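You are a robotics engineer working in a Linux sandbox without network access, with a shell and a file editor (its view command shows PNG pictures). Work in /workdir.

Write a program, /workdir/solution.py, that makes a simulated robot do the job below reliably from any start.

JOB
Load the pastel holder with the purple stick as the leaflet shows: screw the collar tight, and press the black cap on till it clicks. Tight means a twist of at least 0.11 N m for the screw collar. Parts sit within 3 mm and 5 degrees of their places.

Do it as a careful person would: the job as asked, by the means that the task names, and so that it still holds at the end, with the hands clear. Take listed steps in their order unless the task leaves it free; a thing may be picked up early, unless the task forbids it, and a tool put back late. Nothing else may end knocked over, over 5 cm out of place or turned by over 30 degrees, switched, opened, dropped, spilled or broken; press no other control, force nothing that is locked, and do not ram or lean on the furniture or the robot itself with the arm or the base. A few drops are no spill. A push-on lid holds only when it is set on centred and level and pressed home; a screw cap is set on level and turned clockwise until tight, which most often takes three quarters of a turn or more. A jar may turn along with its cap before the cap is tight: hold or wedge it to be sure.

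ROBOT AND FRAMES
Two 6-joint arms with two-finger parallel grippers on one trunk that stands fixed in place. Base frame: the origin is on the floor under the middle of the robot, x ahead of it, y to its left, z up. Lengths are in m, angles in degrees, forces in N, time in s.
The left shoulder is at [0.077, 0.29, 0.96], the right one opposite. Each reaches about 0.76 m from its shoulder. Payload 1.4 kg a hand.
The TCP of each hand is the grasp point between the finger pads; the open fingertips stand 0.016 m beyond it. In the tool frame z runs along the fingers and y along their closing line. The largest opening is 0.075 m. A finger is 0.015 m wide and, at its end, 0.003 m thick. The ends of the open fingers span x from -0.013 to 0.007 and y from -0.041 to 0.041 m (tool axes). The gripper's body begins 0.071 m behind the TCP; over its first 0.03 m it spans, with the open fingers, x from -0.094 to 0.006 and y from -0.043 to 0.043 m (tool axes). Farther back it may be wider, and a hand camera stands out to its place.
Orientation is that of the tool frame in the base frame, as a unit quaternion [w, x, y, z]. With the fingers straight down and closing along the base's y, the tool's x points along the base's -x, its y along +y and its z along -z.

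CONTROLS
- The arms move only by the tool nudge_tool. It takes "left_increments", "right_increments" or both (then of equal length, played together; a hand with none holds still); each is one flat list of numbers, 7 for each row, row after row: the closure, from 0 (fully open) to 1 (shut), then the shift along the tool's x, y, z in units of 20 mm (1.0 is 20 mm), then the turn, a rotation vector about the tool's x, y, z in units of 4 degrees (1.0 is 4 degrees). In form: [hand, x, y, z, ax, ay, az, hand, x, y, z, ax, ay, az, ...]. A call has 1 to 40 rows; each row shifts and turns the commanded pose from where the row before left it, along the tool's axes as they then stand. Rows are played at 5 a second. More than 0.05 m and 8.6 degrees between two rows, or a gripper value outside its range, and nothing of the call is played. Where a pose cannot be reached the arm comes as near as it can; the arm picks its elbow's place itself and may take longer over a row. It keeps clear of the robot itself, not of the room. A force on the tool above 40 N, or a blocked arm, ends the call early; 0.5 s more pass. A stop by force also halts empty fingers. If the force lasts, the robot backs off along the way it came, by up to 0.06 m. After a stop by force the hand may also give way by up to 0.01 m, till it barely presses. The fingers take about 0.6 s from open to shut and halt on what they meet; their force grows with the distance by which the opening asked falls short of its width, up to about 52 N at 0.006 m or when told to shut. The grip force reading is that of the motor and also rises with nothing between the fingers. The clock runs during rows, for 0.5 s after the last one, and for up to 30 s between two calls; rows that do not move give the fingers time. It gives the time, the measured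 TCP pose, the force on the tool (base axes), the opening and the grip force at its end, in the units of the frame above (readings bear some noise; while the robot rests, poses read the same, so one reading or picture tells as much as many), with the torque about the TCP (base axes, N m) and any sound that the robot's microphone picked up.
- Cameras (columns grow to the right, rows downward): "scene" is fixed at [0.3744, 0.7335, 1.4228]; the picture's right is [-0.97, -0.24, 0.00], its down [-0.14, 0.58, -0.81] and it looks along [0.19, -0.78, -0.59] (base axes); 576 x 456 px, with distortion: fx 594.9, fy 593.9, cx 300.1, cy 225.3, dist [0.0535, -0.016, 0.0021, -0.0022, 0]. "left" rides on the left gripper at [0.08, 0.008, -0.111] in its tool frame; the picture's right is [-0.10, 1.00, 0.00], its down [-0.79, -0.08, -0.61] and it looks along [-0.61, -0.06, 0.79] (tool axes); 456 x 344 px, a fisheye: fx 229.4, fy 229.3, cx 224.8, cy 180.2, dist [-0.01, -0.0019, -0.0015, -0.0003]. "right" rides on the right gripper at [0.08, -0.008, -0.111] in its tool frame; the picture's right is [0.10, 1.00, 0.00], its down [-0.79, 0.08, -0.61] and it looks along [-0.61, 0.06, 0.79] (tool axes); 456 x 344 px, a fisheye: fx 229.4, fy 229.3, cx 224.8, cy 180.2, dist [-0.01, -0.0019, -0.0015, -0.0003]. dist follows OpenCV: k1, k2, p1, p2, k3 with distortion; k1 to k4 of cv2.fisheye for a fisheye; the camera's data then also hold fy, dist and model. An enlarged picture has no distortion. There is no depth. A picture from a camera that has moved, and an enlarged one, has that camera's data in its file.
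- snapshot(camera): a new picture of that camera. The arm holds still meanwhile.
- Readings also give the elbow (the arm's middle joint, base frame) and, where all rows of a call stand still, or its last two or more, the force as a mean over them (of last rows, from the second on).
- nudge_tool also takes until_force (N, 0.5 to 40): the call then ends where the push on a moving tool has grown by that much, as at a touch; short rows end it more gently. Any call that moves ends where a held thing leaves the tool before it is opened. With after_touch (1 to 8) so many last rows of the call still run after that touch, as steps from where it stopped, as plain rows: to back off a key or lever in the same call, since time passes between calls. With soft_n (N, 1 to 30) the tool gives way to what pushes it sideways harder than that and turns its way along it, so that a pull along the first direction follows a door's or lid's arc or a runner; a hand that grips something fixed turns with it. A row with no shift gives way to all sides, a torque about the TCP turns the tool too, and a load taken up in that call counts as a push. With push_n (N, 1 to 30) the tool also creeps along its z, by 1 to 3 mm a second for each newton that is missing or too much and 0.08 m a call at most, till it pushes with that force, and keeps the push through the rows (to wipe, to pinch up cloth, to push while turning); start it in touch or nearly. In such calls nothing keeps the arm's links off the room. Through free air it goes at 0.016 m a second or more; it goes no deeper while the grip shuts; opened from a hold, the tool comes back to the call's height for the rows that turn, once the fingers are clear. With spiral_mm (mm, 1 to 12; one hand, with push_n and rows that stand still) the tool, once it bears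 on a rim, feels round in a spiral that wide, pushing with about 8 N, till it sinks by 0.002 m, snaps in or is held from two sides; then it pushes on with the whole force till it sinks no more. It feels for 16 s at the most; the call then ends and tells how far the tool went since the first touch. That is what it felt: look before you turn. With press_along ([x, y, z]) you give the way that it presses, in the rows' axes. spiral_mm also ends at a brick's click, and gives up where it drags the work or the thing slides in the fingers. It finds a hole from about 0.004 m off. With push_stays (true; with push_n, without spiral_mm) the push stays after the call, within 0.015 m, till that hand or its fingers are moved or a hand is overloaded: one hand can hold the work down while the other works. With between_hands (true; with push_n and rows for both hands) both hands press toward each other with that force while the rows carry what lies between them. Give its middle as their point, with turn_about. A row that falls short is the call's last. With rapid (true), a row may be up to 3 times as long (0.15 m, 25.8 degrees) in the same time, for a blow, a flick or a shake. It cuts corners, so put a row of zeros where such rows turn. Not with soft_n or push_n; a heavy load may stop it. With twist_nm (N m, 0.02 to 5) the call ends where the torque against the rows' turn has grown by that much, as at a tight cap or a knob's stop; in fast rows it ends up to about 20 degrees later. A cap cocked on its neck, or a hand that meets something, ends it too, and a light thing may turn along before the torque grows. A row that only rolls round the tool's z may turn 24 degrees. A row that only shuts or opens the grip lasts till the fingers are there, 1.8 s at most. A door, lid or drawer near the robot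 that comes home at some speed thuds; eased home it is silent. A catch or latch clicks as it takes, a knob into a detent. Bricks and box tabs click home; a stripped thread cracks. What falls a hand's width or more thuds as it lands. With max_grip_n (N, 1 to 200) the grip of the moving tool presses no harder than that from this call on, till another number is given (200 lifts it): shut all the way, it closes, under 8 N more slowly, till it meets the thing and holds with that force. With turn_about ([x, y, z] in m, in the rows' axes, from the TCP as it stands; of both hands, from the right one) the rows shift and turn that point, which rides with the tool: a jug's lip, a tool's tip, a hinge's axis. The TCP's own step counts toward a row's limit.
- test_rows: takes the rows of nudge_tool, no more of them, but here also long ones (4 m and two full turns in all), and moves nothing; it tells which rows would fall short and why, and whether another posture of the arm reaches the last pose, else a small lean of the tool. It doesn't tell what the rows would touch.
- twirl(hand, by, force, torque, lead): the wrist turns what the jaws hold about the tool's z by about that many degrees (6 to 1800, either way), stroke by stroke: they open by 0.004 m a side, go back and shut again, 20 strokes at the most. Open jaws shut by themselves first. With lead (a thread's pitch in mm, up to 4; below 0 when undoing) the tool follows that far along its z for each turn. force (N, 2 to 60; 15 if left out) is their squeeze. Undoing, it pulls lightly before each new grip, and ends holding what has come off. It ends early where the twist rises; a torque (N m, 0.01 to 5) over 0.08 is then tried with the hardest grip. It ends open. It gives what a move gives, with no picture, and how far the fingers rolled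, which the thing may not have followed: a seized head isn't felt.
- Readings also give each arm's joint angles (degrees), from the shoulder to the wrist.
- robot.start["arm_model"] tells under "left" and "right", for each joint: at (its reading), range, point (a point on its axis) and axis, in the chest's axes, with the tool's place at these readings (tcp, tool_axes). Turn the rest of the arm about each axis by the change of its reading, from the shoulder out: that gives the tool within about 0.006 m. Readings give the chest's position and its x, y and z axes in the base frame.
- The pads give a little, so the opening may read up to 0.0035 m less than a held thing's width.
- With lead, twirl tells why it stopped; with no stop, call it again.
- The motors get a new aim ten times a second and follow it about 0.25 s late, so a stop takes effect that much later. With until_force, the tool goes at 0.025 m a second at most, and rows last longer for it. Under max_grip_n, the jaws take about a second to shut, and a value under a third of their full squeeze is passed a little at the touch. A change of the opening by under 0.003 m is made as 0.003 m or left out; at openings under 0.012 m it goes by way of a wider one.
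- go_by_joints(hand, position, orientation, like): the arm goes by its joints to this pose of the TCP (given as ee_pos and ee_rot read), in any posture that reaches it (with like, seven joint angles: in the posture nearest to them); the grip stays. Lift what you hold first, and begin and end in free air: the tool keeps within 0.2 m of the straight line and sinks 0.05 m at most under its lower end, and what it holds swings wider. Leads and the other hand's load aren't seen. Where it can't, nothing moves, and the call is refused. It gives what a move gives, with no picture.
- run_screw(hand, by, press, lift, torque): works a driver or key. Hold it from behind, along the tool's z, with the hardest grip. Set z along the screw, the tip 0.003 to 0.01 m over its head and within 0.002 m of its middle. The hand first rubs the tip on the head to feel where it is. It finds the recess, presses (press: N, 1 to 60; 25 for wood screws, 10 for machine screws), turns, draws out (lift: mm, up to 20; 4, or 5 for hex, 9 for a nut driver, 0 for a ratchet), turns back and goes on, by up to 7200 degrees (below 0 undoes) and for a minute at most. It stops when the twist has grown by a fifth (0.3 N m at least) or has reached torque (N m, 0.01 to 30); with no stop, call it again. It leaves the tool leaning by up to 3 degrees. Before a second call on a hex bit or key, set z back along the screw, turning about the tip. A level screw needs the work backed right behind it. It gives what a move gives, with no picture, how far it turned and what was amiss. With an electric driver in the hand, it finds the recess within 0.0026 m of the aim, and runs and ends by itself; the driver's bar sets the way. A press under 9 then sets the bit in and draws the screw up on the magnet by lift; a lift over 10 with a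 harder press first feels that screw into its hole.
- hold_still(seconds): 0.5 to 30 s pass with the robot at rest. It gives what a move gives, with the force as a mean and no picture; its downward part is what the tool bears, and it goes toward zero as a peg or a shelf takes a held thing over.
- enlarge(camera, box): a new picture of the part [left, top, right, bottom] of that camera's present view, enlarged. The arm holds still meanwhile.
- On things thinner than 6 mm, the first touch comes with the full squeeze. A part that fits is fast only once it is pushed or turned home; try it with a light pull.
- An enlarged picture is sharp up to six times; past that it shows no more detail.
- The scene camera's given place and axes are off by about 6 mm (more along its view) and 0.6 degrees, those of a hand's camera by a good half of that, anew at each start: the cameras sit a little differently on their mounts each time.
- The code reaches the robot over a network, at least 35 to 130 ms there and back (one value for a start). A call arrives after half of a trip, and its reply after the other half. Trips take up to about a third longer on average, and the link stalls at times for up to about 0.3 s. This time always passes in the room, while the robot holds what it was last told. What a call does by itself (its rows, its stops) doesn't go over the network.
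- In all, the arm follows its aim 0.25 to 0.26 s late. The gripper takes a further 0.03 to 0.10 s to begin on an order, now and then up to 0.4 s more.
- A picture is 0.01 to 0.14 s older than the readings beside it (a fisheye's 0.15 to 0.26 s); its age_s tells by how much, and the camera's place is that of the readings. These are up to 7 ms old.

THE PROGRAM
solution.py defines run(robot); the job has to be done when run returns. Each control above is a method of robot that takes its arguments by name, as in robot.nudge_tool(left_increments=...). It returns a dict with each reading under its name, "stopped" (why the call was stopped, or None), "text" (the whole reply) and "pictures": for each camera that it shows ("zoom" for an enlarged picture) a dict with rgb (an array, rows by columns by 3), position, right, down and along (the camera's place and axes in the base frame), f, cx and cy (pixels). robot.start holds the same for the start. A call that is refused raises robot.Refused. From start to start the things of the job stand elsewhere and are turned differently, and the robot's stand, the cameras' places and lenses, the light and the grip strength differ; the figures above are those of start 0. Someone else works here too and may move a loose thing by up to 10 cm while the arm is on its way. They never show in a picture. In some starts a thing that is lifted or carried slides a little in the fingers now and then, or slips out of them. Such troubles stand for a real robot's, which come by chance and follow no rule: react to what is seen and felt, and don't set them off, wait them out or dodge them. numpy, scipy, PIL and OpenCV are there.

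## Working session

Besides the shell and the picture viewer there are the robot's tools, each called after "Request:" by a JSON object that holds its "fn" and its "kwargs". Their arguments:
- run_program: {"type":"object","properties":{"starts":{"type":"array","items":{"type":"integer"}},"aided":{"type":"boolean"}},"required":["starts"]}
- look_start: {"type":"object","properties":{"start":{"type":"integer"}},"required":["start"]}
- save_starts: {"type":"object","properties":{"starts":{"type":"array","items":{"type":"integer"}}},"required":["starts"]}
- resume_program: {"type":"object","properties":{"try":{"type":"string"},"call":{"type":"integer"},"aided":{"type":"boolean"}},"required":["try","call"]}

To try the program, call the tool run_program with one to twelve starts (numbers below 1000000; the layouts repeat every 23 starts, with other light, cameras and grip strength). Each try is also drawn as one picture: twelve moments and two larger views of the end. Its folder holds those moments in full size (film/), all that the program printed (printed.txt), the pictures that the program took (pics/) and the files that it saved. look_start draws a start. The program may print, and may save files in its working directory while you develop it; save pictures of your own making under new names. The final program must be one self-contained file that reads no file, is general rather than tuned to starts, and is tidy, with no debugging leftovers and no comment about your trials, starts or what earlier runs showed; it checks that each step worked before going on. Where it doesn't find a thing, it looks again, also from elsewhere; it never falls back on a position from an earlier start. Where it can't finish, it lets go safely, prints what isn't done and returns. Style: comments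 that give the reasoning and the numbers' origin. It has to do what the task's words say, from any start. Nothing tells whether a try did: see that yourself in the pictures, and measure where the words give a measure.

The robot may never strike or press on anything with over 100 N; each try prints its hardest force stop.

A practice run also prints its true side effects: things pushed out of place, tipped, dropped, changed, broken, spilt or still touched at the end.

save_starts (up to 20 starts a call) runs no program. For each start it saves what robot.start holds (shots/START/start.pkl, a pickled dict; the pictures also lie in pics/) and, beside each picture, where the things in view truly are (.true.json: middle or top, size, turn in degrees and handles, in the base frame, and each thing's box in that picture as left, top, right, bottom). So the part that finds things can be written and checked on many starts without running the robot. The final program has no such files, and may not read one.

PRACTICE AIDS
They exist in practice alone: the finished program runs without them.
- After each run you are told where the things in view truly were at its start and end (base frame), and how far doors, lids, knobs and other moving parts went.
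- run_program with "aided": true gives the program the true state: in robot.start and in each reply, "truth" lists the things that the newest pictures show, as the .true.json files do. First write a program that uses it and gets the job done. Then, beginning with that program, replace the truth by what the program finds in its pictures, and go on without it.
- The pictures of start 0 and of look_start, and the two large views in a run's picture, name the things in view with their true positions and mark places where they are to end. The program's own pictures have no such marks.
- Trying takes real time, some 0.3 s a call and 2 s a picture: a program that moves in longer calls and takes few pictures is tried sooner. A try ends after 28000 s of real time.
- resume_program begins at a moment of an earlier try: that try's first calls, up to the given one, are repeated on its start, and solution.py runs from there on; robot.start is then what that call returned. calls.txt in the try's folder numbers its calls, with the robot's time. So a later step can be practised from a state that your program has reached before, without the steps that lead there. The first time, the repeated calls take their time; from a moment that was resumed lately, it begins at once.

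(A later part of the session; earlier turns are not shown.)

```bash
cd /workdir; cat src/a_geom.py src/b_shapes.py src/c_vision.py
```

```text
import cv2
import numpy as np
from scipy.linalg import block_diag
from scipy.spatial import ConvexHull
from scipy.spatial.transform import Rotation

MM = 1e-3
DEG = np.pi / 180
UP = np.array([0.0, 0.0, 1.0])


class Trouble(Exception):
    """A step cannot be finished."""


# ---------------------------------------------------------------- geometry

def norm(v):
    return float(np.linalg.norm(v))


def unit(v):
    v = np.asarray(v, float)
    return v / (np.linalg.norm(v, axis=-1, keepdims=True) + 1e-12)


def flat(v):
    """The horizontal part of a vector."""
    return np.array([v[0], v[1], 0.0])


def angle(a, b):
    return float(np.arccos(np.clip(unit(a) @ unit(b), -1, 1)))


def rot(vector):
    return cv2.Rodrigues(np.array(vector, float))[0]


def rotvec(R):
    v = np.array([R[2, 1] - R[1, 2], R[0, 2] - R[2, 0], R[1, 0] - R[0, 1]]) / 2
    sine, cosine = norm(v), (np.trace(R) - 1) / 2
    if cosine < -0.9:
        return Rotation.from_matrix(R).as_rotvec()
    return v * (np.arctan2(sine, cosine) / sine if sine > 1e-9 else 1.0)


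def swing(a, b):
    """The shortest rotation from direction a to direction b."""
    axis = np.cross(a, b)
    if norm(axis) < 1e-9:
        axis = np.cross(a, [0.6, 0.8, 0.1])
    return rot(unit(axis) * angle(a, b))


def pose(R, p):
    T = np.eye(4)
    T[:3, :3], T[:3, 3] = R, p
    return T


def inverse(T):
    return pose(T[:3, :3].T, -T[:3, :3].T @ T[:3, 3])


def apply(T, points):
    return np.asarray(points, float) @ T[:3, :3].T + T[:3, 3]


def shifted(T, shift):
    return pose(T[:3, :3], T[:3, 3] + shift)


def turned(T, R, about):
    return pose(R, about - R @ about) @ T


def twisted(T, twist):
    """T shifted by twist[:3] and turned about its own origin by twist[3:] (base axes)."""
    return pose(rot(twist[3:]) @ T[:3, :3], T[:3, 3] + twist[:3])


def twist_between(A, B):
    return np.r_[B[:3, 3] - A[:3, 3], rotvec(B[:3, :3] @ A[:3, :3].T)]


def spread(shift, turn):
    """Covariance of a twist from the standard deviations of its shift and its turn."""
    return np.diag(np.r_[np.ones(3) * shift, np.ones(3) * turn] ** 2)


def tool_axes(heading, lean, roll=0.0):
    """Fingers down, then leaned toward the heading; the camera is on the low side."""
    return (rot([0, 0, heading]) @ rot([0, -lean, 0]) @ np.diag([-1.0, 1.0, -1.0])
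            @ rot([0, 0, roll]))


def azimuth(v):
    return float(np.arctan2(v[1], v[0]))


def level(heading):
    return np.array([np.cos(heading), np.sin(heading), 0.0])


# ---------------------------------------------------------------- shapes

class Convex:
    """A convex solid, for what it hides and what it touches."""

    def __init__(self, corners):
        self.corners = np.array(corners, float)
        self.planes = np.unique(ConvexHull(self.corners).equations.round(6), axis=0)
        on = np.abs(self.corners @ self.planes[:, :3].T + self.planes[:, 3]) < 0.02 * MM
        self.skin = np.vstack([np.linspace(a, b, 2 + int(norm(a - b) / (12 * MM)))
                               for i, a in enumerate(self.corners) for j, b in enumerate(self.corners[:i])
                               if (on[i] & on[j]).sum() >= 2])

    def hides(self, points, eye):
        """Which of the sight lines from the points to the eye pass through it."""
        out = points @ self.planes[:, :3].T + self.planes[:, 3]
        rate = unit(eye - points) @ self.planes[:, :3].T
        at = -out / np.where(np.abs(rate) < 1e-9, 1e-9, rate)
        enter = np.where(rate < 0, at, 0.0).max(1)
        leave = np.where(rate >= 0, at, np.inf).min(1)
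        return np.minimum(leave, np.linalg.norm(eye - points, axis=1)) - np.maximum(enter, 0) > 0.3 * MM

    def gap(self, points):
        """A lower bound of each point's distance from it."""
        return (points @ self.planes[:, :3].T + self.planes[:, 3]).max(-1)


def box(x, y, z):
    """A box from its limits in mm."""
    return Convex([(a * MM, b * MM, c * MM) for a in x for b in y for c in z])


class Turned:
    """A solid of revolution about z; in mm, with its origin in the middle.

    tubes: (inner radius, outer radius, from, to); rings: (radius, height) of the edges that show.
    """

    def __init__(self, name, tubes, rings):
        self.name = name
        self.tubes = np.array(tubes, float) * MM
        self.rings = np.array(rings, float) * MM
        self.radius = self.tubes[:, 1].max()
        self.half = self.tubes[:, 3].max()
        rims = {(r, h) for _, r, low, high in self.tubes for h in (low, high) if high - low > 3 * MM or abs(h) == self.half}
        self.skin = np.array([r * level(a) + h * UP for r, h in sorted(rims) for a in np.radians(range(0, 360, 30))])

    def hides(self, points, eye):
        d = unit(eye - points)
        a = d[:, 0] ** 2 + d[:, 1] ** 2 + 1e-12
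        middle = -(points[:, 0] * d[:, 0] + points[:, 1] * d[:, 1]) / a
        nearest = ((points[:, :2] + middle[:, None] * d[:, :2]) ** 2).sum(1)
        dz = np.where(np.abs(d[:, 2]) < 1e-9, 1e-9, d[:, 2])
        hidden = np.zeros(len(points), bool)
        skin = 0.1 * MM  # so that the solid's own edges are not hidden by it
        for inner, outer, low, high in self.tubes:
            ends = np.stack([(low + skin - points[:, 2]) / dz, (high - skin - points[:, 2]) / dz])
            first, last = np.maximum(ends.min(0), 0), ends.max(0)
            through = []
            for r in (outer - skin, inner + skin if inner else 0.0):
                chord = np.sqrt(np.maximum(r * r - nearest, 0) / a)
                through.append(np.maximum(np.minimum(last, middle + chord) - np.maximum(first, middle - chord), 0))
            hidden |= through[0] - through[1] > 0.05 * MM
        return hidden

    def gap(self, points):
        r, z = np.hypot(points[..., :1], points[..., 1:2]), points[..., 2:]
        out = np.maximum(r - self.tubes[:, 1], 0)
        beyond = np.maximum(np.maximum(self.tubes[:, 2] - z, z - self.tubes[:, 3]), 0)
        return np.hypot(out, beyond).min(-1)

    def edges(self, eye):
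        """Points on the rings and on the walls' outlines, with their tangents."""
        points, tangents = [], []
        for r, h in self.rings:
            a = np.linspace(0, 2 * np.pi, int(2 * np.pi * r / (1.5 * MM)), endpoint=False)
            points.append(np.stack([r * np.cos(a), r * np.sin(a), h + 0 * a], 1))
            tangents.append(np.stack([-np.sin(a), np.cos(a), 0 * a], 1))
        for _, r, low, high in self.tubes:
            if r < np.hypot(eye[0], eye[1]) and high - low > 3 * MM:
                h = np.arange(low + 1.2 * MM, high - 1.0 * MM, 1.0 * MM)
                for side in (-1, 1):
                    rim = r * level(azimuth(eye) + side * np.arccos(r / np.hypot(eye[0], eye[1])))
                    points.append(rim + h[:, None] * UP)
                    tangents.append(np.tile(UP, (len(h), 1)))
        return np.vstack(points), np.vstack(tangents)


# The parts' sizes were measured in enlarged pictures. Each has z up as it sits in the holder.
BARREL = Turned('barrel', [(0, 12, -52.5, 32.5), (0, 13, 32.5, 36.5), (10.4, 13, 36.5, 44),
                           (10.4, 13.3, 44, 51.5), (11.4, 12.9, 51.5, 52.5)],
                [(12.9, 52.5), (10.3, 51.5), (13, 32.5)])
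COLLET = Turned('collet', [(0, 9.2, -14, -13.2), (0, 10, -13.2, -11), (7.5, 10, -11, 13), (8.5, 10, 13, 14)],
                [(10, 14), (8.5, 14), (7.5, 13), (10, -13.2), (9.2, -14)])
STICK = Turned('purple stick', [(0, 7, -27.5, 27.5)], [(7, 27.2), (7, -27.2)])
COLLAR = Turned('collar', [(13.9, 17.1, -15.5, 4.5), (7.7, 17.1, 4.5, 8.5), (7.7, 10.5, 8.5, 15.5)],
                [(17.1, -15.5), (13.9, -15.5), (17.1, 8.5), (10.5, 8.5), (10.5, 15.5), (7.7, 15.5)])
CAP = Turned('cap', [(12, 13.7, -18, -17), (10.7, 13.7, -17, 15), (0, 13.7, 15, 16.7), (0, 12.2, 16.7, 18)],
             [(13.7, -17.9), (10.7, -17.2), (13.7, 16.7), (12.2, 18)])

# The board and what is fixed on it, from the middle of its top.
TABLE_Z = 0.740
BOARD_Z = 0.748
BOARD_HALF = np.array([0.11, 0.22])
BOARD = box((-110, 110), (-220, 220), (-8, 0))
BLOCK = box((-5, 65), (-35, 35), (0, 32))
RACK = box((-20, 20), (50, 200), (0, 18))
SOCKET = np.array([0.030, 0.0, 0.0])
RACK_STICKS = np.array([[0.0, 0.075, 0.0275], [0.0, 0.175, 0.0275]])
# The leaflet leans back from its foot; it is made 40 mm wider here, as its ends are found less well.
LEAFLET = Convex(np.array([(x, y, z) for y in (-230, 230) for x, z in ((0, 0), (120, 265), (195, 0))]) * MM)

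# The hand in the tool frame, as the other hand's camera shows it; a finger's inner face is at y = 0.
FINGER_TIP = Convex(np.array([(7, 0, 16), (-4, 0, 16), (7, 2.5, 16), (-4, 2.5, 16),
                              (7, 0, -18), (-33, 0, -18), (7, 8, -18), (-33, 7, -18)]) * MM)
FINGER_ROOT = Convex(np.array([(7, 0, -18), (-33, 0, -18), (7, 8, -18), (-33, 7, -18), (7, 0, -61), (7, 27, -61),
                               (7, 27, -50), (-94, 0, -49), (-94, 0, -61), (-94, 14, -61)]) * MM)
HAND = [box((-94, 7), (-46, 46), (-84, -61)), box((-75, -13), (-31, 31), (-200, -84)),
        box((-14, 100), (-21, 21), (-132, -100))]  # the fingers' rails, the motors, the camera on its stalk
LINK = box((-40, 40), (-40, 40), (-40, 300))


class Thing:
    """A shape at a pose; berth is room that has to stay free around it."""

    def __init__(self, shape, T, berth=0.0):
        self.shape, self.T, self.berth = shape, T, berth

    @property
    def at(self):
        return self.T[:3, 3]

    @property
    def axis(self):
        return self.T[:3, 2]

    @property
    def skin(self):
        return apply(self.T, self.shape.skin)

    def end(self, side):
        """The middle of a turned thing's upper (+1) or lower (-1) end."""
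        return self.at + side * self.shape.half * self.axis

    def moved(self, T):
        return Thing(self.shape, T @ self.T)

    def hides(self, points, eye):
        back = inverse(self.T)
        return self.shape.hides(apply(back, points), apply(back, eye))

    def gap(self, points):
        return self.shape.gap(apply(inverse(self.T), points)) - self.berth


def standing(shape, at, axis=UP):
    return Thing(shape, pose(swing(UP, axis), at))


def hand_solids(opening, T=np.eye(4)):
    sides = [T @ pose(np.diag([1.0, s, 1.0]), [0, s * opening / 2, 0]) for s in (1, -1)]
    return [Thing(shape, S) for shape in (FINGER_TIP, FINGER_ROOT) for S in sides] + [Thing(s, T) for s in HAND]


def clearance(poses, solids, obstacles):
    """For each pose (n x 4 x 4) of the solids, their least distance from the table and the obstacles."""
    R, p = poses[:, :3, :3], poses[:, None, :3, 3]
    points = np.vstack([s.skin for s in solids]) @ R.transpose(0, 2, 1) + p
    gaps = points[..., 2].min(1) - TABLE_Z
    for obstacle in obstacles:
        gaps = np.minimum(gaps, obstacle.gap(points).min(1))
        if isinstance(obstacle.shape, Turned):  # slim enough to pass between the solids' edges
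            local = (obstacle.skin - p) @ R
            gaps = np.minimum(gaps, np.min([s.gap(local).min(1) for s in solids], 0))
    return gaps
# ---------------------------------------------------------------- pictures

class View:
    """One picture, with the best knowledge of where its camera was."""

    def __init__(self, picture):
        self.rgb = np.array(picture['rgb'], np.float32)
        u, _, v = np.linalg.svd(np.array([picture['right'], picture['down'], picture['along']], float).T)
        self.given = pose(u @ v, picture['position'])
        self.T = self.given.copy()
        self.cov = spread(1 * MM, 0.2 * DEG)
        self.focal = np.array([picture['f'], picture.get('fy', picture['f'])], float)
        self.centre = np.array([picture['cx'], picture['cy']], float) - 0.5  # pixels' middles are at halves
        self.model, self.dist = picture.get('model'), picture.get('dist')
        self.size = np.array(self.rgb.shape[1::-1])
        self.smooth = cv2.GaussianBlur(self.rgb, (0, 0), 0.7 if self.model else 1.0)
        self.screens = []

    @property
    def eye(self):
        return self.T[:3, 3]

    def tint(self, gains):
        self.rgb, self.smooth = self.rgb * gains, self.smooth * gains

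    def project(self, points):
        X = (np.asarray(points, float) - self.eye) @ self.T[:3, :3]
        k = self.dist
        if self.model == 'fisheye':
            r = np.hypot(X[..., 0], X[..., 1]) + 1e-12
            t = np.arctan2(r, X[..., 2])
            n = X[..., :2] * (t * np.polyval([k[3], k[2], k[1], k[0], 1], t * t) / r)[..., None]
        else:
            n = X[..., :2] / np.maximum(X[..., 2:], 1e-3)
            if self.model:
                x, y = n[..., 0], n[..., 1]
                r2 = np.minimum(x * x + y * y, 1.0)
                gain = np.polyval([k[4], k[1], k[0], 1], r2)
                n = np.stack([x * gain + 2 * k[2] * x * y + k[3] * (r2 + 2 * x * x),
                              y * gain + k[2] * (r2 + 2 * y * y) + 2 * k[3] * x * y], -1)
        return n * self.focal + self.centre

    def slopes(self, points):
        """Pixels per metre along each base axis, for each point."""
        uv = self.project(points)
        return uv, np.stack([(self.project(points + 1e-5 * e) - uv) / 1e-5 for e in np.eye(3)], -1)

    def inside(self, uv, margin=2):
        return ((uv > margin) & (uv < self.size - 1 - margin)).all(-1)

    def sees(self, points, others=()):
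        seen = self.inside(self.project(points))
        for thing in (*self.screens, *others):
            seen &= ~thing.hides(points, self.eye)
        return seen

    def sample(self, uv, image=None):
        uv = np.asarray(uv, np.float32)
        return cv2.remap(self.smooth if image is None else image, uv[..., 0], uv[..., 1],
                         cv2.INTER_LINEAR, borderMode=cv2.BORDER_REPLICATE)


def chroma(rgb):
    """The logarithms of red and of blue over green; they stay the same in a shadow."""
    return np.log((rgb[..., ::2] + 8) / (rgb[..., 1:2] + 8))


# In a picture without a colour cast. Grey lies at 0.35 on the way from mat to wood, and 0.16 beside it.
MAT = np.array([-0.17, -0.10])
MAT_TO_WOOD = np.array([0.30, -0.13])


def woodiness(rgb):
    """0 for the mat's colour, 1 for the wood's."""
    return (chroma(rgb) - MAT) @ MAT_TO_WOOD / (MAT_TO_WOOD @ MAT_TO_WOOD)


def blueness(rgb):
    """0 for mat, wood and their blends; more for grey, and far more for purple."""
    return (chroma(rgb) - MAT) @ unit(MAT_TO_WOOD[::-1] * [-1, 1])


def grid(xs, ys, z):
    return np.stack(np.meshgrid(xs, ys, [z], indexing='ij'), -1)[:, :, 0]


def white_balance(view):
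    """Gains that give the mat, the greenest wide thing on the table, its usual colour; None if too little shows."""
    points = grid(np.arange(0.25, 0.75, 0.01), np.arange(-0.4, 0.4, 0.01), TABLE_Z).reshape(-1, 3)
    colours = view.sample(view.project(points)[None])[0][view.sees(points)]
    hues = chroma(colours[colours[:, 1] > 70])
    if len(hues) < 300:
        return None
    red, blue = np.exp(MAT - np.median(hues[hues[:, 0] < np.quantile(hues[:, 0], 0.1) + 0.09], 0))
    return np.array([red, 1, blue], np.float32)


def any_step(inner, outer):
    """Strength of any change of colour, as a share of the brightness there."""
    return np.linalg.norm(inner - outer, axis=-1) / (np.linalg.norm(inner + outer, axis=-1) / 2 + 60)


def wood_step(inner, outer):
    """Strength of a change from the board (more red than green) to the mat (more green than red)."""
    return ((inner[..., 0] - inner[..., 1]) - (outer[..., 0] - outer[..., 1])) / 60


def dark_step(inner, outer):
    """Strength of a change from a black finger to anything brighter."""
    return (outer - inner).sum(-1) / 400 * (inner.sum(-1) < 330)


class Outline:
    """Model edges in one view, each with the picture's edge strength across it."""

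    def __init__(self, view, points, tangents, reach, step=any_step, outward=None):
        self.view, self.points = view, points
        uv, slopes = view.slopes(points)
        along = unit(np.einsum('nij,nj->ni', slopes, tangents))
        across = along[:, ::-1] * [1, -1]
        if outward is not None:
            across *= np.sign(np.einsum('ni,nij,nj->n', across, slopes, outward))[:, None]
        self.uv, self.across = uv, across
        self.pull = np.einsum('ni,nij->nj', across, slopes)
        self.offsets = np.arange(-np.ceil(reach), np.ceil(reach) + 0.1, 0.5)
        wide = np.arange(self.offsets[0] - 3, self.offsets[-1] + 3.1, 0.5)
        line = uv[:, None] + wide[:, None] * across[:, None]
        colour = sum(view.sample(line + s * along[:, None]) for s in (-1.5, 0, 1.5)) / 3
        self.strength = np.maximum(step(colour[:, 4:-8], colour[:, 8:-4]), 0) * view.inside(line[:, 6:-6])
        if step is wood_step:
            inner, outer = colour[:, :-12], colour[:, 12:]
            self.strength *= (woodiness(inner) > 0.5) & (woodiness(outer) < 0.33) & (outer.sum(-1) > 90)
        g = self.strength
        self.peaks = np.zeros(g.shape, bool)
        self.peaks[:, 1:-1] = (g[:, 1:-1] > g[:, :-2]) & (g[:, 1:-1] >= g[:, 2:]) & (g[:, 1:-1] > 0.025)

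    def match(self, expected, sigma):
        """For each point the likeliest edge near its expected offset: (offset, weight)."""
        merit = self.peaks * np.minimum(self.strength / 0.12, 1) ** 0.7 * (1 + np.minimum(self.strength, 1))
        merit = merit / (1 + ((self.offsets - expected[:, None]) / sigma) ** 2) ** 2
        rows, best = np.arange(len(merit)), np.clip(merit.argmax(1), 1, merit.shape[1] - 2)
        a, b, c = (self.strength[rows, best + k] for k in (-1, 0, 1))
        fine = np.clip(0.5 * (a - c) / np.minimum(a - 2 * b + c, -1e-9), -0.5, 0.5)
        return self.offsets[best] + 0.5 * fine, np.minimum(merit[rows, best], 1)

    def rates(self, about):
        """Pixels across each edge per unit of a twist about that point."""
        return np.hstack([self.pull, np.cross(self.points - about, self.pull)])


def solve_edges(outlines, rates, residual0, prior_info, sigmas, noise=0.7):
    """The step x that lays the outlines on the pictures' edges; rates give pixels per unit of x.

    Returns the step, the information that the edges gave and each outline's share of matches.
    """
    x = np.zeros(len(residual0))
    for sigma in sigmas:
        info, pull, shares = np.zeros_like(prior_info), np.zeros(len(x)), []
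        for outline, J in zip(outlines, rates):
            offset, weight = outline.match(J @ x, sigma)
            scale = weight / max(noise, sigma / 2) ** 2
            info += J.T @ (J * scale[:, None])
            pull += J.T @ (scale * offset)
            shares.append(weight)
        x = np.linalg.solve(info + prior_info, pull - prior_info @ residual0)
    return x, info, shares


def board_edges(board, eye):
    """The board's outline against the mat: the foot of the sides that face the eye, else the top."""
    points, outward = [], []
    local_eye = apply(inverse(board), eye)
    for out in ([1, 0, 0], [-1, 0, 0], [0, 1, 0], [0, -1, 0]):
        out = np.array(out, float)
        middle, run = out * np.r_[BOARD_HALF, 0], np.abs(np.cross(out, UP)) * np.r_[BOARD_HALF, 0]
        if (local_eye - middle) @ out > 0:
            middle[2] = TABLE_Z - BOARD_Z
        count = int(norm(run) / (4 * MM))
        points.append(middle + np.linspace(-0.97, 0.97, count)[:, None] * run)
        outward.append(np.tile(out, (count, 1)))
    outward = np.vstack(outward) @ board[:3, :3].T
    return apply(board, np.vstack(points)), np.cross(outward, UP), outward


def finger_edges(T, opening):
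    """The fingers' outlines as their own camera sees them (mm, measured from its pictures)."""
    lines = [((7, 1.9, 12), (7, 5.4, -8), (0, 1, 0), 14), ((7, 6.7, -14), (7, 17.7, -40), (0, 1, 0), 14),
             ((7, 0.3, 13.2), (7, 1.3, 13.2), (0, 0, 1), 4), ((-11.5, 0, 11), (-33.2, 0, -20), (0, -1, 0), 14)]
    points, tangents, outward = [], [], []
    for side in (1, -1):
        for a, b, out, count in lines:
            a, b = (np.array([p[0] * MM, side * (p[1] * MM + opening / 2), p[2] * MM]) for p in (a, b))
            points.append(np.linspace(a, b, count))
            tangents.append(np.tile(unit(b - a), (count, 1)))
            outward.append(np.tile(np.multiply(out, [1, side, 1]), (count, 1)))
    return apply(T, np.vstack(points)), np.vstack(tangents) @ T[:3, :3].T, np.vstack(outward) @ T[:3, :3].T


def locate_camera(view, edges, step, reaches, things=(), screened=True):
    """Corrects view.T so that the known edges fit. Returns the information, the points met and those shown."""
    prior, prior_info = view.T.copy(), np.linalg.inv(view.cov)
    for reach in reaches:
        points, tangents, outward = edges(view.eye)
        seen = view.sees(points, things) if screened else view.inside(view.project(points))
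        if seen.sum() < 10:
            return np.zeros((6, 6)), 0, 0
        outline = Outline(view, points[seen], tangents[seen], reach, step, outward[seen])
        x, info, weights = solve_edges([outline], [-outline.rates(view.eye)], twist_between(prior, view.T),
                                       prior_info, np.geomspace(reach, max(reach / 4, 1), 5))
        view.T = twisted(view.T, x)
    return info, int((weights[0] > 0.3).sum()), int(seen.sum())


def shown_edges(view, thing, others):
    """The points on the thing's edges that this view shows, with their tangents."""
    points, tangents = thing.shape.edges(apply(inverse(thing.T), view.eye))
    points, tangents = apply(thing.T, points), tangents @ thing.T[:3, :3].T
    seen = view.sees(points, (thing, *(t for t in others if t is not thing)))
    return points[seen], tangents[seen]


class EdgeMaps:
    """A view's edge strength in eight directions, at a given grain (m a pixel), to slide outlines over."""

    def __init__(self, view, point, reach, grain=0.4 * MM):
        self.view = view
        self.scale = min(norm(point - view.eye) / view.focal[0] / grain, 1.0)
        self.reach = int(reach / norm(point - view.eye) * view.focal[0] * self.scale) + 1
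        small = cv2.GaussianBlur(cv2.resize(view.rgb, None, fx=self.scale, fy=self.scale,
                                            interpolation=cv2.INTER_AREA), (0, 0), 0.7)
        gx, gy = (cv2.Sobel(small, -1, *d) / 4 / (np.linalg.norm(small, axis=2, keepdims=True) + 60)
                  for d in ((1, 0), (0, 1)))
        g = [np.linalg.norm(np.cos(a) * gx + np.sin(a) * gy, axis=2) for a in np.arange(8) * np.pi / 8]
        self.maps = []
        for k in range(8):
            edge = np.maximum(g[k] - g[k - 4] - 0.01, 0).astype(np.float32)
            edge = cv2.GaussianBlur(edge / (edge + 0.06), (0, 0), 0.8)
            self.maps.append(np.pad(edge - cv2.blur(edge, (15, 15)), self.reach + 1))

    def scores(self, points, tangents):
        """The mean strength under these edges for each shift within reach."""
        uv, slopes = self.view.slopes(points)
        along = np.einsum('nij,nj->ni', slopes, tangents)
        kinds = np.round(np.arctan2(along[:, 0], -along[:, 1]) / (np.pi / 8)).astype(int) % 8
        side = 2 * self.reach + 1
        total = np.zeros((side, side), np.float32)
        for (u, v), k in zip(np.floor((uv + 0.5) * self.scale).astype(int), kinds):
            total += self.maps[k][v + 1:v + 1 + side, u + 1:u + 1 + side]
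        return total / max(len(points), 30)

    def best(self, points, tangents):
        """The best score and its shift in the view's pixels; of like scores the nearer wins."""
        steps = np.arange(-self.reach, self.reach + 1)
        scores = self.scores(points, tangents) * (1 - 0.2 * (steps ** 2 + steps[:, None] ** 2) / self.reach ** 2)
        v, u = np.unravel_index(scores.argmax(), scores.shape)
        return float(scores[v, u]), steps[[u, v]] / self.scale


def fit_things(views, things, cov, reach, others=()):
    """Moves the things (and, within their covariance, the cameras) till their edges fit in all views.

    cov is that of all the things' twists. They are first slid as a whole within reach (m).
    Returns for each thing its share of matched edge points.
    """
    movers = [*things, *views]
    priors = [m.T.copy() for m in movers]
    prior_info = np.linalg.inv(block_diag(cov, *[v.cov for v in views]))

    def sightings():
        for j, view in enumerate(views):
            for i, thing in enumerate(things):
                points, tangents = shown_edges(view, thing, (*things, *others))
                if len(points) >= 12:
                    yield i, j, points, tangents

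    def spread_out(i, j, rates):
        J = np.zeros((len(rates(views[j].eye)), len(movers), 6))
        J[:, i], J[:, len(things) + j] = rates(things[i].at), -rates(views[j].eye)
        return J.reshape(len(J), -1)

    def take(step):
        for m, twist in zip(movers, step.reshape(-1, 6)):
            m.T = twisted(m.T, twist)

    if reach:
        maps = [EdgeMaps(view, things[0].at, reach) for view in views]
        info, pull = prior_info.copy(), np.zeros(len(prior_info))
        for i, j, points, tangents in sightings():
            score, shift = maps[j].best(points, tangents)
            middle, slopes = points.mean(0), views[j].slopes(points.mean(0))[1]
            J = spread_out(i, j, lambda about: np.hstack([slopes, np.cross(middle - about, slopes)]))
            weight = (maps[j].scale * score / 0.3) ** 2
            info, pull = info + weight * J.T @ J, pull + weight * J.T @ shift
        take(np.linalg.solve(info, pull))
    for near in (1.5 * MM, 1.0 * MM, 0.7 * MM, 0.5 * MM, 0.4 * MM):
        seen = list(sightings())
        if not seen:
            return np.zeros(len(things))
        outlines, rates, owners = [], [], [i for i, *_ in seen]
        for k, (i, j, points, tangents) in enumerate(seen):
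            pixels = max(near * views[j].focal[0] / norm(things[i].at - views[j].eye), 2.0)
            outlines.append(Outline(views[j], points, tangents, pixels))
            # Blur and light change a thing's apparent size by about 1 %, which must not be taken for depth.
            swell = 0.01 * (outlines[-1].pull * (points - things[i].at)).sum(1)
            rates.append(np.hstack([spread_out(i, j, outlines[-1].rates), np.outer(swell, np.eye(len(seen))[k])]))
        wide = max(outline.offsets[-1] for outline in outlines)
        residual = np.concatenate([*(twist_between(p, m.T) for p, m in zip(priors, movers)), np.zeros(len(seen))])
        step, _, weights = solve_edges(outlines, rates, residual, block_diag(prior_info, np.eye(len(seen))),
                                       np.geomspace(wide / 1.5, max(wide / 4, 1.2), 5), noise=1.5)
        take(step[:len(prior_info)])
    return np.array([np.concatenate([[0.0]] + [w for w, i in zip(weights, owners) if i == k]).mean()
                     for k in range(len(things))])
```

```bash
cd /workdir; cat src/c_vision2.py src/e_plan.py
```

```text
# ---------------------------------------------------------------- finding things

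CELL = 3 * MM
TABLE_X, TABLE_Y = np.arange(0.15, 0.95, CELL), np.arange(-0.65, 0.65, CELL)


def lay_pattern(plan, pattern, height):
    """Lays the pattern (a function of x and y about its middle) over a plan of the table.

    Returns the best score (1 at most) and the pattern's pose.
    """
    around = grid(*[np.arange(-0.27, 0.27 + CELL / 2, CELL)] * 2, 0)
    best = -np.inf, None
    for yaw in np.radians(np.arange(-30, 31, 1.0)):
        weights = pattern(*np.moveaxis(around @ rot(yaw * UP), -1, 0)[:2])
        scores = cv2.filter2D(np.float32(plan), -1, np.float32(weights / np.abs(weights).sum()))
        i, k = np.unravel_index(scores.argmax(), scores.shape)
        if scores[i, k] > best[0]:
            best = scores[i, k], pose(rot(yaw * UP), [TABLE_X[i], TABLE_Y[k], height])
    return best


def find_board(view):
    """The board, by its colour: wood inside its outline, mat around it."""
    def pattern(x, y):
        out = np.maximum(np.abs(x) - BOARD_HALF[0], np.abs(y) - BOARD_HALF[1])
        return (out < 0) * np.where(out > -0.02, 1.0, 0.3) - ((out > 0) & (out < 0.02))

    cells = grid(TABLE_X, TABLE_Y, BOARD_Z)
    uv = view.project(cells)
    seen = view.sees(cells.reshape(-1, 3)).reshape(cells.shape[:2]) & (cells[..., 0] > 0.28)  # the floor is wood too
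    return lay_pattern(np.clip(4 * woodiness(view.sample(uv)) - 1.6, -1, 1) * seen, pattern, BOARD_Z)


def plan_of(views, measure, height, things, region):
    """The mean of a measure of the pictures over the table's cells, at that height; near views count more.

    Only sight lines that pass the height and meet the table within the region count.
    """
    cells = grid(TABLE_X, TABLE_Y, height)
    where = region(cells)
    points = cells[where]
    total, count = np.zeros(where.shape), np.full(where.shape, 0.4)
    for view in views:
        rays = points - view.eye
        seen = view.sees(points, things) & region(points + rays * (TABLE_Z - height) / rays[:, 2:])
        weight = seen * 0.3 / np.linalg.norm(rays, axis=1)
        total[where] += weight * view.sample(view.project(cells), np.float32(measure(view.smooth)))[where]
        count[where] += weight
    return total / count


def find_border(views, board, things, measure, near, far):
    """A line 0.42 m long, between these distances behind the board's middle, across which the measure rises."""
    def region(points):
        x, y, _ = np.moveaxis(apply(inverse(board), points), -1, 0)
        return (x > near) & (x < far) & (np.abs(y) < 0.35)

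    plan = plan_of(views, lambda rgb: np.clip(measure(rgb), -1, 1), TABLE_Z, things, region)
    return lay_pattern(plan, lambda x, y: np.sign(x) * (np.abs(x) < 0.015) * (np.abs(y) < 0.21), TABLE_Z)


def paper(rgb):
    return blueness(rgb) / 0.06 - 1


def mat(rgb):
    return np.minimum((0.3 - woodiness(rgb)) / 0.15, (0.13 - blueness(rgb)) / 0.04)


def likeness(shape, rgb):
    """How much each pixel looks like the part, from 0 to 1."""
    blue, light = blueness(rgb), rgb.mean(-1)
    if shape is STICK:
        return np.clip((blue - 0.3) / 0.2, 0, 1) * (woodiness(rgb) > -0.4)
    grey = np.clip(blue / 0.15, 0, 1) * (blue < 0.4)
    if shape is CAP:
        return np.clip((100 - light) / 40, 0, 1) * (0.5 + 0.5 * grey)
    # Metal has sharp lights and dark holes, unlike the smudges on the mat.
    contrast = cv2.morphologyEx(light, cv2.MORPH_GRADIENT, np.ones((9, 9))) / 100
    return grey * np.clip(contrast, 0.3, 1)


def blobs(views, shape, things, region):
    """Places, the likeliest first, where the views agree on a spot that looks like the part."""
    height = BOARD_Z + 0.012
    plan = np.float32(plan_of(views, lambda rgb: likeness(shape, rgb), height, things, region))
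    scores = cv2.GaussianBlur(plan, (0, 0), 0.005 / CELL) - cv2.GaussianBlur(plan, (0, 0), 0.03 / CELL)
    peaks = np.argwhere((scores == cv2.dilate(scores, np.ones((15, 15)))) & (scores > 0.08))
    return sorted(((scores[i, k], np.array([TABLE_X[i], TABLE_Y[k], height])) for i, k in peaks), key=lambda b: -b[0])


# Ways in which a part may stand or lie: upright, upside down, level, and tipped over the board's edge.
ATTITUDES = [(0.0, UP), (0.0, -UP)] + [(tip, np.cos(slant) * UP + np.sin(slant) * level(heading))
                                        for tip, slant, count in ((0, 90, 24), (1, 76, 24), (1, 104, 24),
                                                                  (1, 20, 8), (1, 160, 8))
                                        for slant in [slant * DEG] for heading in np.arange(count) * 2 * np.pi / count]


def resting(shape, point, axis, floor):
    """The part with that axis, its lowest point on the floor."""
    part = standing(shape, flat(point), axis)
    return part.moved(pose(np.eye(3), (floor - part.skin[:, 2].min()) * UP))


def evidence(views, part, others):
    """How many more of the part's edge points meet edges in the pictures than would by chance, and their share."""
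    weights = [np.zeros(1)]
    for view in views:
        points, tangents = shown_edges(view, part, others)
        if len(points) >= 12:
            pixels = max(0.4 * MM * view.focal[0] / norm(part.at - view.eye), 1.5)
            weights.append(Outline(view, points, tangents, 2 * pixels).match(np.zeros(len(points)), pixels)[1])
    weights = np.concatenate(weights)
    return (weights - 0.35).sum(), weights.mean()


def recognise(views, shapes, point, reach, floors, others):
    """The part and pose near the point that explain the pictures best: (evidence, share, part)."""
    ball = point + 0.04 * (np.array(list(np.ndindex(5, 5, 3))) / [2, 2, 4] - [1, 1, 0])
    for view in views:  # only what can hide the place need be tried
        view.screens = [s for s in (*view.screens, *others) if s.hides(ball, view.eye).any()]
    maps = [EdgeMaps(view, point, reach, 0.9 * MM) for view in views]
    guesses = []
    for shape in shapes:
        for tipped, axis in ATTITUDES:
            if len(floors) > 1 or not tipped:
                part = resting(shape, point, axis, np.mean(floors))
                score, info, pull = 0.0, np.diag([1e-3, 1e-3, 0.05]) / MM ** 2, np.zeros(3)
                for view, edge_maps in zip(views, maps):
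                    points, tangents = shown_edges(view, part, ())
                    if len(points) >= 12:
                        strength, shift = edge_maps.best(points, tangents)
                        J = view.slopes(points.mean(0))[1] * edge_maps.scale
                        score += (strength - 0.06) * len(points)
                        info, pull = info + J.T @ J, pull + J.T @ shift * edge_maps.scale
                guesses.append((score * (1 - 0.05 * tipped), shape, part.at + np.linalg.solve(info, pull), axis))
    guesses = sorted(guesses, key=lambda guess: -guess[0])[:5]
    # An end that is open looks much like one that is shut: the best guess is also tried end for end.
    guesses.append((*guesses[0][:3], -guesses[0][3]))
    found, cameras = [], [view.T for view in views]
    for _, shape, at, axis in guesses:
        part = standing(shape, at, axis)
        for _ in range(2):
            fit_things(views, [part], spread(3 * MM, 8 * DEG), 0.003)
        found.append((*evidence(views, part, ()), part, [view.T for view in views]))
        for view, T in zip(views, cameras):
            view.T = T
    *best, cameras = max(found, key=lambda f: f[0])
    for view, T in zip(views, cameras):
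        view.T = T
    return best


def slit_vote(view, collet):
    """The collet's slits are dark lines in its upper half only; its gleams run along both halves."""
    turns = azimuth(apply(inverse(collet.T), view.eye)) + np.radians(np.arange(-66, 67, 3))
    valleys = []
    for half in (1, -1):
        points = apply(collet.T, [[COLLET.radius * level(a) + half * h * MM * UP for h in range(5, 12)] for a in turns])
        light = np.log(view.sample(view.project(points)).mean(-1) + 15)
        seen = view.sees(points.reshape(-1, 3)).reshape(light.shape).all(1)
        depth = np.median(np.minimum(light[:-8], light[8:]) - light[4:-4], 1)
        valleys.append(np.where(seen[:-8] & seen[8:], np.maximum(depth, 0), np.nan))
    difference = np.nan_to_num(valleys[0] - valleys[1])
    return (difference.max() + difference.min()) / 0.3  # a slit is about 0.6 deep, all else under 0.1


def bore_vote(view, cap):
    """The cap's shut end is evenly bright. At its open end, the chamfer is about twice as bright
    as the bore, or more.
    """
    end = np.sign((view.eye - cap.at) @ cap.axis)
    ring = np.array([level(a) for a in np.radians(range(0, 360, 10))])
    areas = [apply(cap.T, np.vstack([r * MM * ring for r in radii]) + end * CAP.half * UP) for radii in ((3, 5.5, 8), (11.3,))]
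    shown = [points[view.sees(points)] for points in areas]
    if end * unit(view.eye - cap.end(end)) @ cap.axis < 0.3 or any(len(s) < 0.65 * len(a) for s, a in zip(shown, areas)):
        return 0.0
    middle, rim = (np.median(view.sample(view.project(points)[None]).mean(-1)) + 2 for points in shown)
    return end * max((0.35 - np.log(rim / middle)) / 0.25, -2)


def upright_vote(views, part):
    """Over 1 if the pictures show that the part has its ends as supposed, under -1 if the other way round."""
    vote = {COLLET: slit_vote, CAP: bore_vote}.get(part.shape)
    return sum(vote(view, part) for view in views) if vote else np.inf


def settle(views, part, reach, lift):
    """Fits the part once more. If it stands or lies flat, the mat or the board gives its height, within lift."""
    upright, lying = abs(part.axis[2]) > np.cos(6 * DEG), abs(part.axis[2]) < np.sin(4 * DEG)
    axis = np.sign(part.axis[2]) * UP if upright else unit(flat(part.axis))
    rest = min((resting(part.shape, part.at, axis, floor) for floor in (TABLE_Z, BOARD_Z)),
               key=lambda rest: norm(rest.at - part.at))
    cov = spread([4 * MM, 4 * MM, 1 * MM], 2 * DEG)
    if (upright or lying) and norm(rest.at - part.at) < 4.5 * MM:
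        part.T, cov = rest.T, spread([4 * MM, 4 * MM, lift], [0.1 * DEG, 0.1 * DEG, 3 * DEG])
    fit_things(views, [part], cov, reach)
# ---------------------------------------------------------------- planning

# How high on each part its wall may be held (m from its middle); the first height is the best.
HOLD_HEIGHTS = {COLLET: (0.008, -0.006), STICK: (0.016, -0.016), COLLAR: (-0.002, -0.010), CAP: (0.002, 0.012, -0.012)}
PAD = 0.008       # the part's axis passes this far beyond the TCP, half way to the fingertips
SHALLOW = 0.012   # or this far, where the fingertips have no room beside it
SPARE = 0.018     # the fingers come with this much more opening than the part is wide
LEANS = np.radians(np.arange(-135, 136, 7.5))
SPINS = np.radians(np.arange(0, 360, 10))


def grasp_pose(height, lean, spin, depth=PAD):
    """The tool in the part's frame."""
    return pose(tool_axes(spin, lean), height * UP) @ pose(np.eye(3), -depth * UP)


def span(shape, grasp):
    """How wide the part is between the fingers."""
    return 2 * np.where(np.abs(grasp[..., 2, 1]) > 0.7, shape.half, shape.radius)


def grasp_table(shape):
    """A row of grasps is one way to hold the part; along it the hand goes round the part's axis.

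    Also gives each row a cost for a less sure hold. The last rows pinch the part's ends, high
    enough to have the rim of an open end on the pad.
    """
    rows = [(grasp_pose(height, lean, 0, depth), 0.4 * (k > 0) + 0.4 * (depth > PAD))
            for k, height in enumerate(HOLD_HEIGHTS[shape]) for depth in (PAD, SHALLOW) for lean in LEANS]
    rows += [(grasp_pose(0, 90 * DEG, 0, shape.radius + 0.001) @ pose(rot(roll * UP), np.zeros(3)), 0.5)
             for roll in (-90 * DEG, 90 * DEG)]
    return (np.array([[pose(rot(spin * UP), np.zeros(3)) @ grasp for spin in SPINS] for grasp, _ in rows]),
            np.array([cost for _, cost in rows]))


GRASPS, HOLD_COSTS = ({shape: grasp_table(shape)[k] for shape in HOLD_HEIGHTS} for k in (0, 1))


def way_out(T):
    """The way off a part: between back along the fingers and straight up."""
    return unit(1.5 * UP - T[..., :3, 2])


def pose_costs(arm, poses, opening, obstacles, ways, least=2 * MM):
    """The cost of each tool pose, by the arm's strain and the hand's clearance there and on its ways out."""
    costs = np.zeros(len(poses))
    stations = [poses.copy() for _ in range(3)]
    for station, distance in zip(stations, (0, 0.02, 0.04)):
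        station[:, :3, 3] += distance * ways
        costs = np.maximum(costs, arm.strain(station))
    solids = hand_solids(opening)
    tips, rest = solids[:2], solids[2:]
    for station, share in zip(stations, (1, 0, 0)):
        for group, needed, ample in ((rest, 6 * MM, 16 * MM), (tips, least, least + 4 * MM)):
            costs[costs > 1] = np.inf
            live = np.isfinite(costs)
            if live.any():
                gaps = clearance(station[live], group, obstacles)
                costs[live] += np.where(gaps < needed, np.inf, share * 0.3 * np.maximum(ample - gaps, 0) / (ample - needed))
    return costs


def grasp_costs(arm, part, obstacles, rows, upward=False):
    """The cost of each grasp on the part where it is; only the rows that are marked are tried."""
    grasps = GRASPS[part.shape]
    table, widths = np.full(grasps.shape[:2], np.inf), span(part.shape, grasps)
    for width in np.unique(widths[rows]):
        chosen = rows[:, None] & (widths == width)
        poses = part.T @ grasps[chosen]
        costs = pose_costs(arm, poses, width + SPARE, obstacles, UP if upward else way_out(poses))
        # A tilted closing line drags the part along its support. Across the arm it is placed best.
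        across = np.cross(UP, unit(flat(part.at - arm.base)))
        table[chosen] = costs + (poses[:, 2, 1] / np.sin(35 * DEG)) ** 2 + 0.1 * (1 - poses[:, :3, 1] @ across)
    return table


def sight_costs(arm, shape):
    """The cost of each grasp on the upright part for what the two hands' cameras then see of its lower end.

    The own camera must look at it from the side, best with the hand leaning by 35 degrees over
    the camera. The hand must come from its own side, so that the other can look on from the other.
    """
    grasps = GRASPS[shape]
    sight = unit(-shape.half * UP - (grasps @ arm.rig.mounts[arm.hand][:, 3])[..., :3])
    across = arm.side * np.arctan2(sight[..., 1], sight[..., 0])
    costs = (0.1 * np.abs(np.arctan2(-grasps[..., 2, 0], -grasps[..., 2, 2]) - 35 * DEG)
             + 0.3 * np.maximum(across + 30 * DEG, 0) ** 2)
    return np.where((np.abs(sight[..., 2]) < np.sin(60 * DEG)) & (across < 25 * DEG), costs, np.inf)


def route(arm, goal, solids, obstacles, unknown):
    """Joint angles on a clear way to the goal: both ends are raised by the shoulder as far as needed.

    unknown is the space in which things may stand unseen; the way keeps out of it where it can.
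    """
    start, end = arm.read_joints(), arm.joints_for(goal)
    if end is None:
        raise Trouble(f'the {arm.hand} arm cannot reach {goal[:3, 3].round(3)}')
    back = np.eye(6)[1] * np.sign(arm.forward(start)[1][2, 1])
    pace = np.array([3.5, 3.5, 4, 6, 6, 7]) * DEG
    best = None
    for first, second in sorted(np.ndindex(5, 5), key=sum):
        corners = [start, start + back * first * 7 * DEG, end + back * second * 7 * DEG, end]
        path = [q for a, b in zip(corners, corners[1:])
                for q in np.linspace(a, b, 1 + int(np.ceil(np.abs((b - a) / pace).max())))[1:]]
        fine = np.array([start, *path])
        fine = np.stack([fine[:-1], (fine[:-1] + fine[1:]) / 2], 1).reshape(-1, 6)
        poses = np.array([twisted(arm.forward(q)[0], arm.error(q, arm.sense)) for q in (*fine, end)])
        shortfall, count = 0.0, np.arange(len(poses))
        for group, margin in (([unknown], 0.005), (obstacles, 0.025)):
            # The arm strays by up to 2 cm under way; near its ends the way may be as tight as they are.
            gaps = clearance(poses, solids, group)
            wanted = np.minimum(margin, np.minimum(gaps[0] + 0.002 * count, gaps[-1] + 0.002 * count[::-1]))
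            shortfall += max((wanted - gaps).max(), 0)
        if best is None or shortfall < best[0] - 0.002:
            best = shortfall, path, gaps.min() - min(gaps[0], gaps[-1], 0.008)
        if shortfall < 0.001:
            break
    if best[2] < -0.001:
        raise Trouble(f'the {arm.hand} arm finds no clear way to {goal[:3, 3].round(3)}')
    return best[1] or [end]


def viewpoint(arm, point, obstacles, unknown, heading, distance, dip):
    """A tool pose whose camera sees the point from about this heading, distance and dip, well clear of all."""
    poses, costs = [], []
    for turn in np.radians(np.arange(-90, 91, 15)):
        for further in (0, 0.03, 0.06, 0.1):
            for steeper in np.radians([-20, -10, 0, 10, 20]):
                for above in np.radians([10, 25]):  # how far above the picture's middle, clear of the fingers
                    sight = np.cos(dip + steeper) * level(heading + turn) - np.sin(dip + steeper) * UP
                    R = tool_axes(heading + turn, 52 * DEG - (dip + steeper) + above)
                    poses.append(pose(R, point - (distance + further) * sight - R @ arm.rig.mounts[arm.hand][:3, 3]))
                    costs.append(abs(turn) + 8 * further + abs(steeper) + 0.3 * above)
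    poses = np.array(poses)
    costs = np.array(costs) + np.where(arm.strain(poses) < 0.8, arm.strain(poses), np.inf)
    order = [i for i in np.argsort(costs) if np.isfinite(costs[i])]
    for i in order:
        eye = apply(poses[i], arm.rig.mounts[arm.hand][:3, 3])
        if (clearance(poses[i:i + 1], hand_solids(OPEN), obstacles)[0] > 0.03
                and clearance(poses[i:i + 1], hand_solids(OPEN), [unknown])[0] > 0.015
                and not any(o.hides(point[None], eye)[0] for o in obstacles if o.gap(point) > 0.012)):
            return poses[i]
    return None
```

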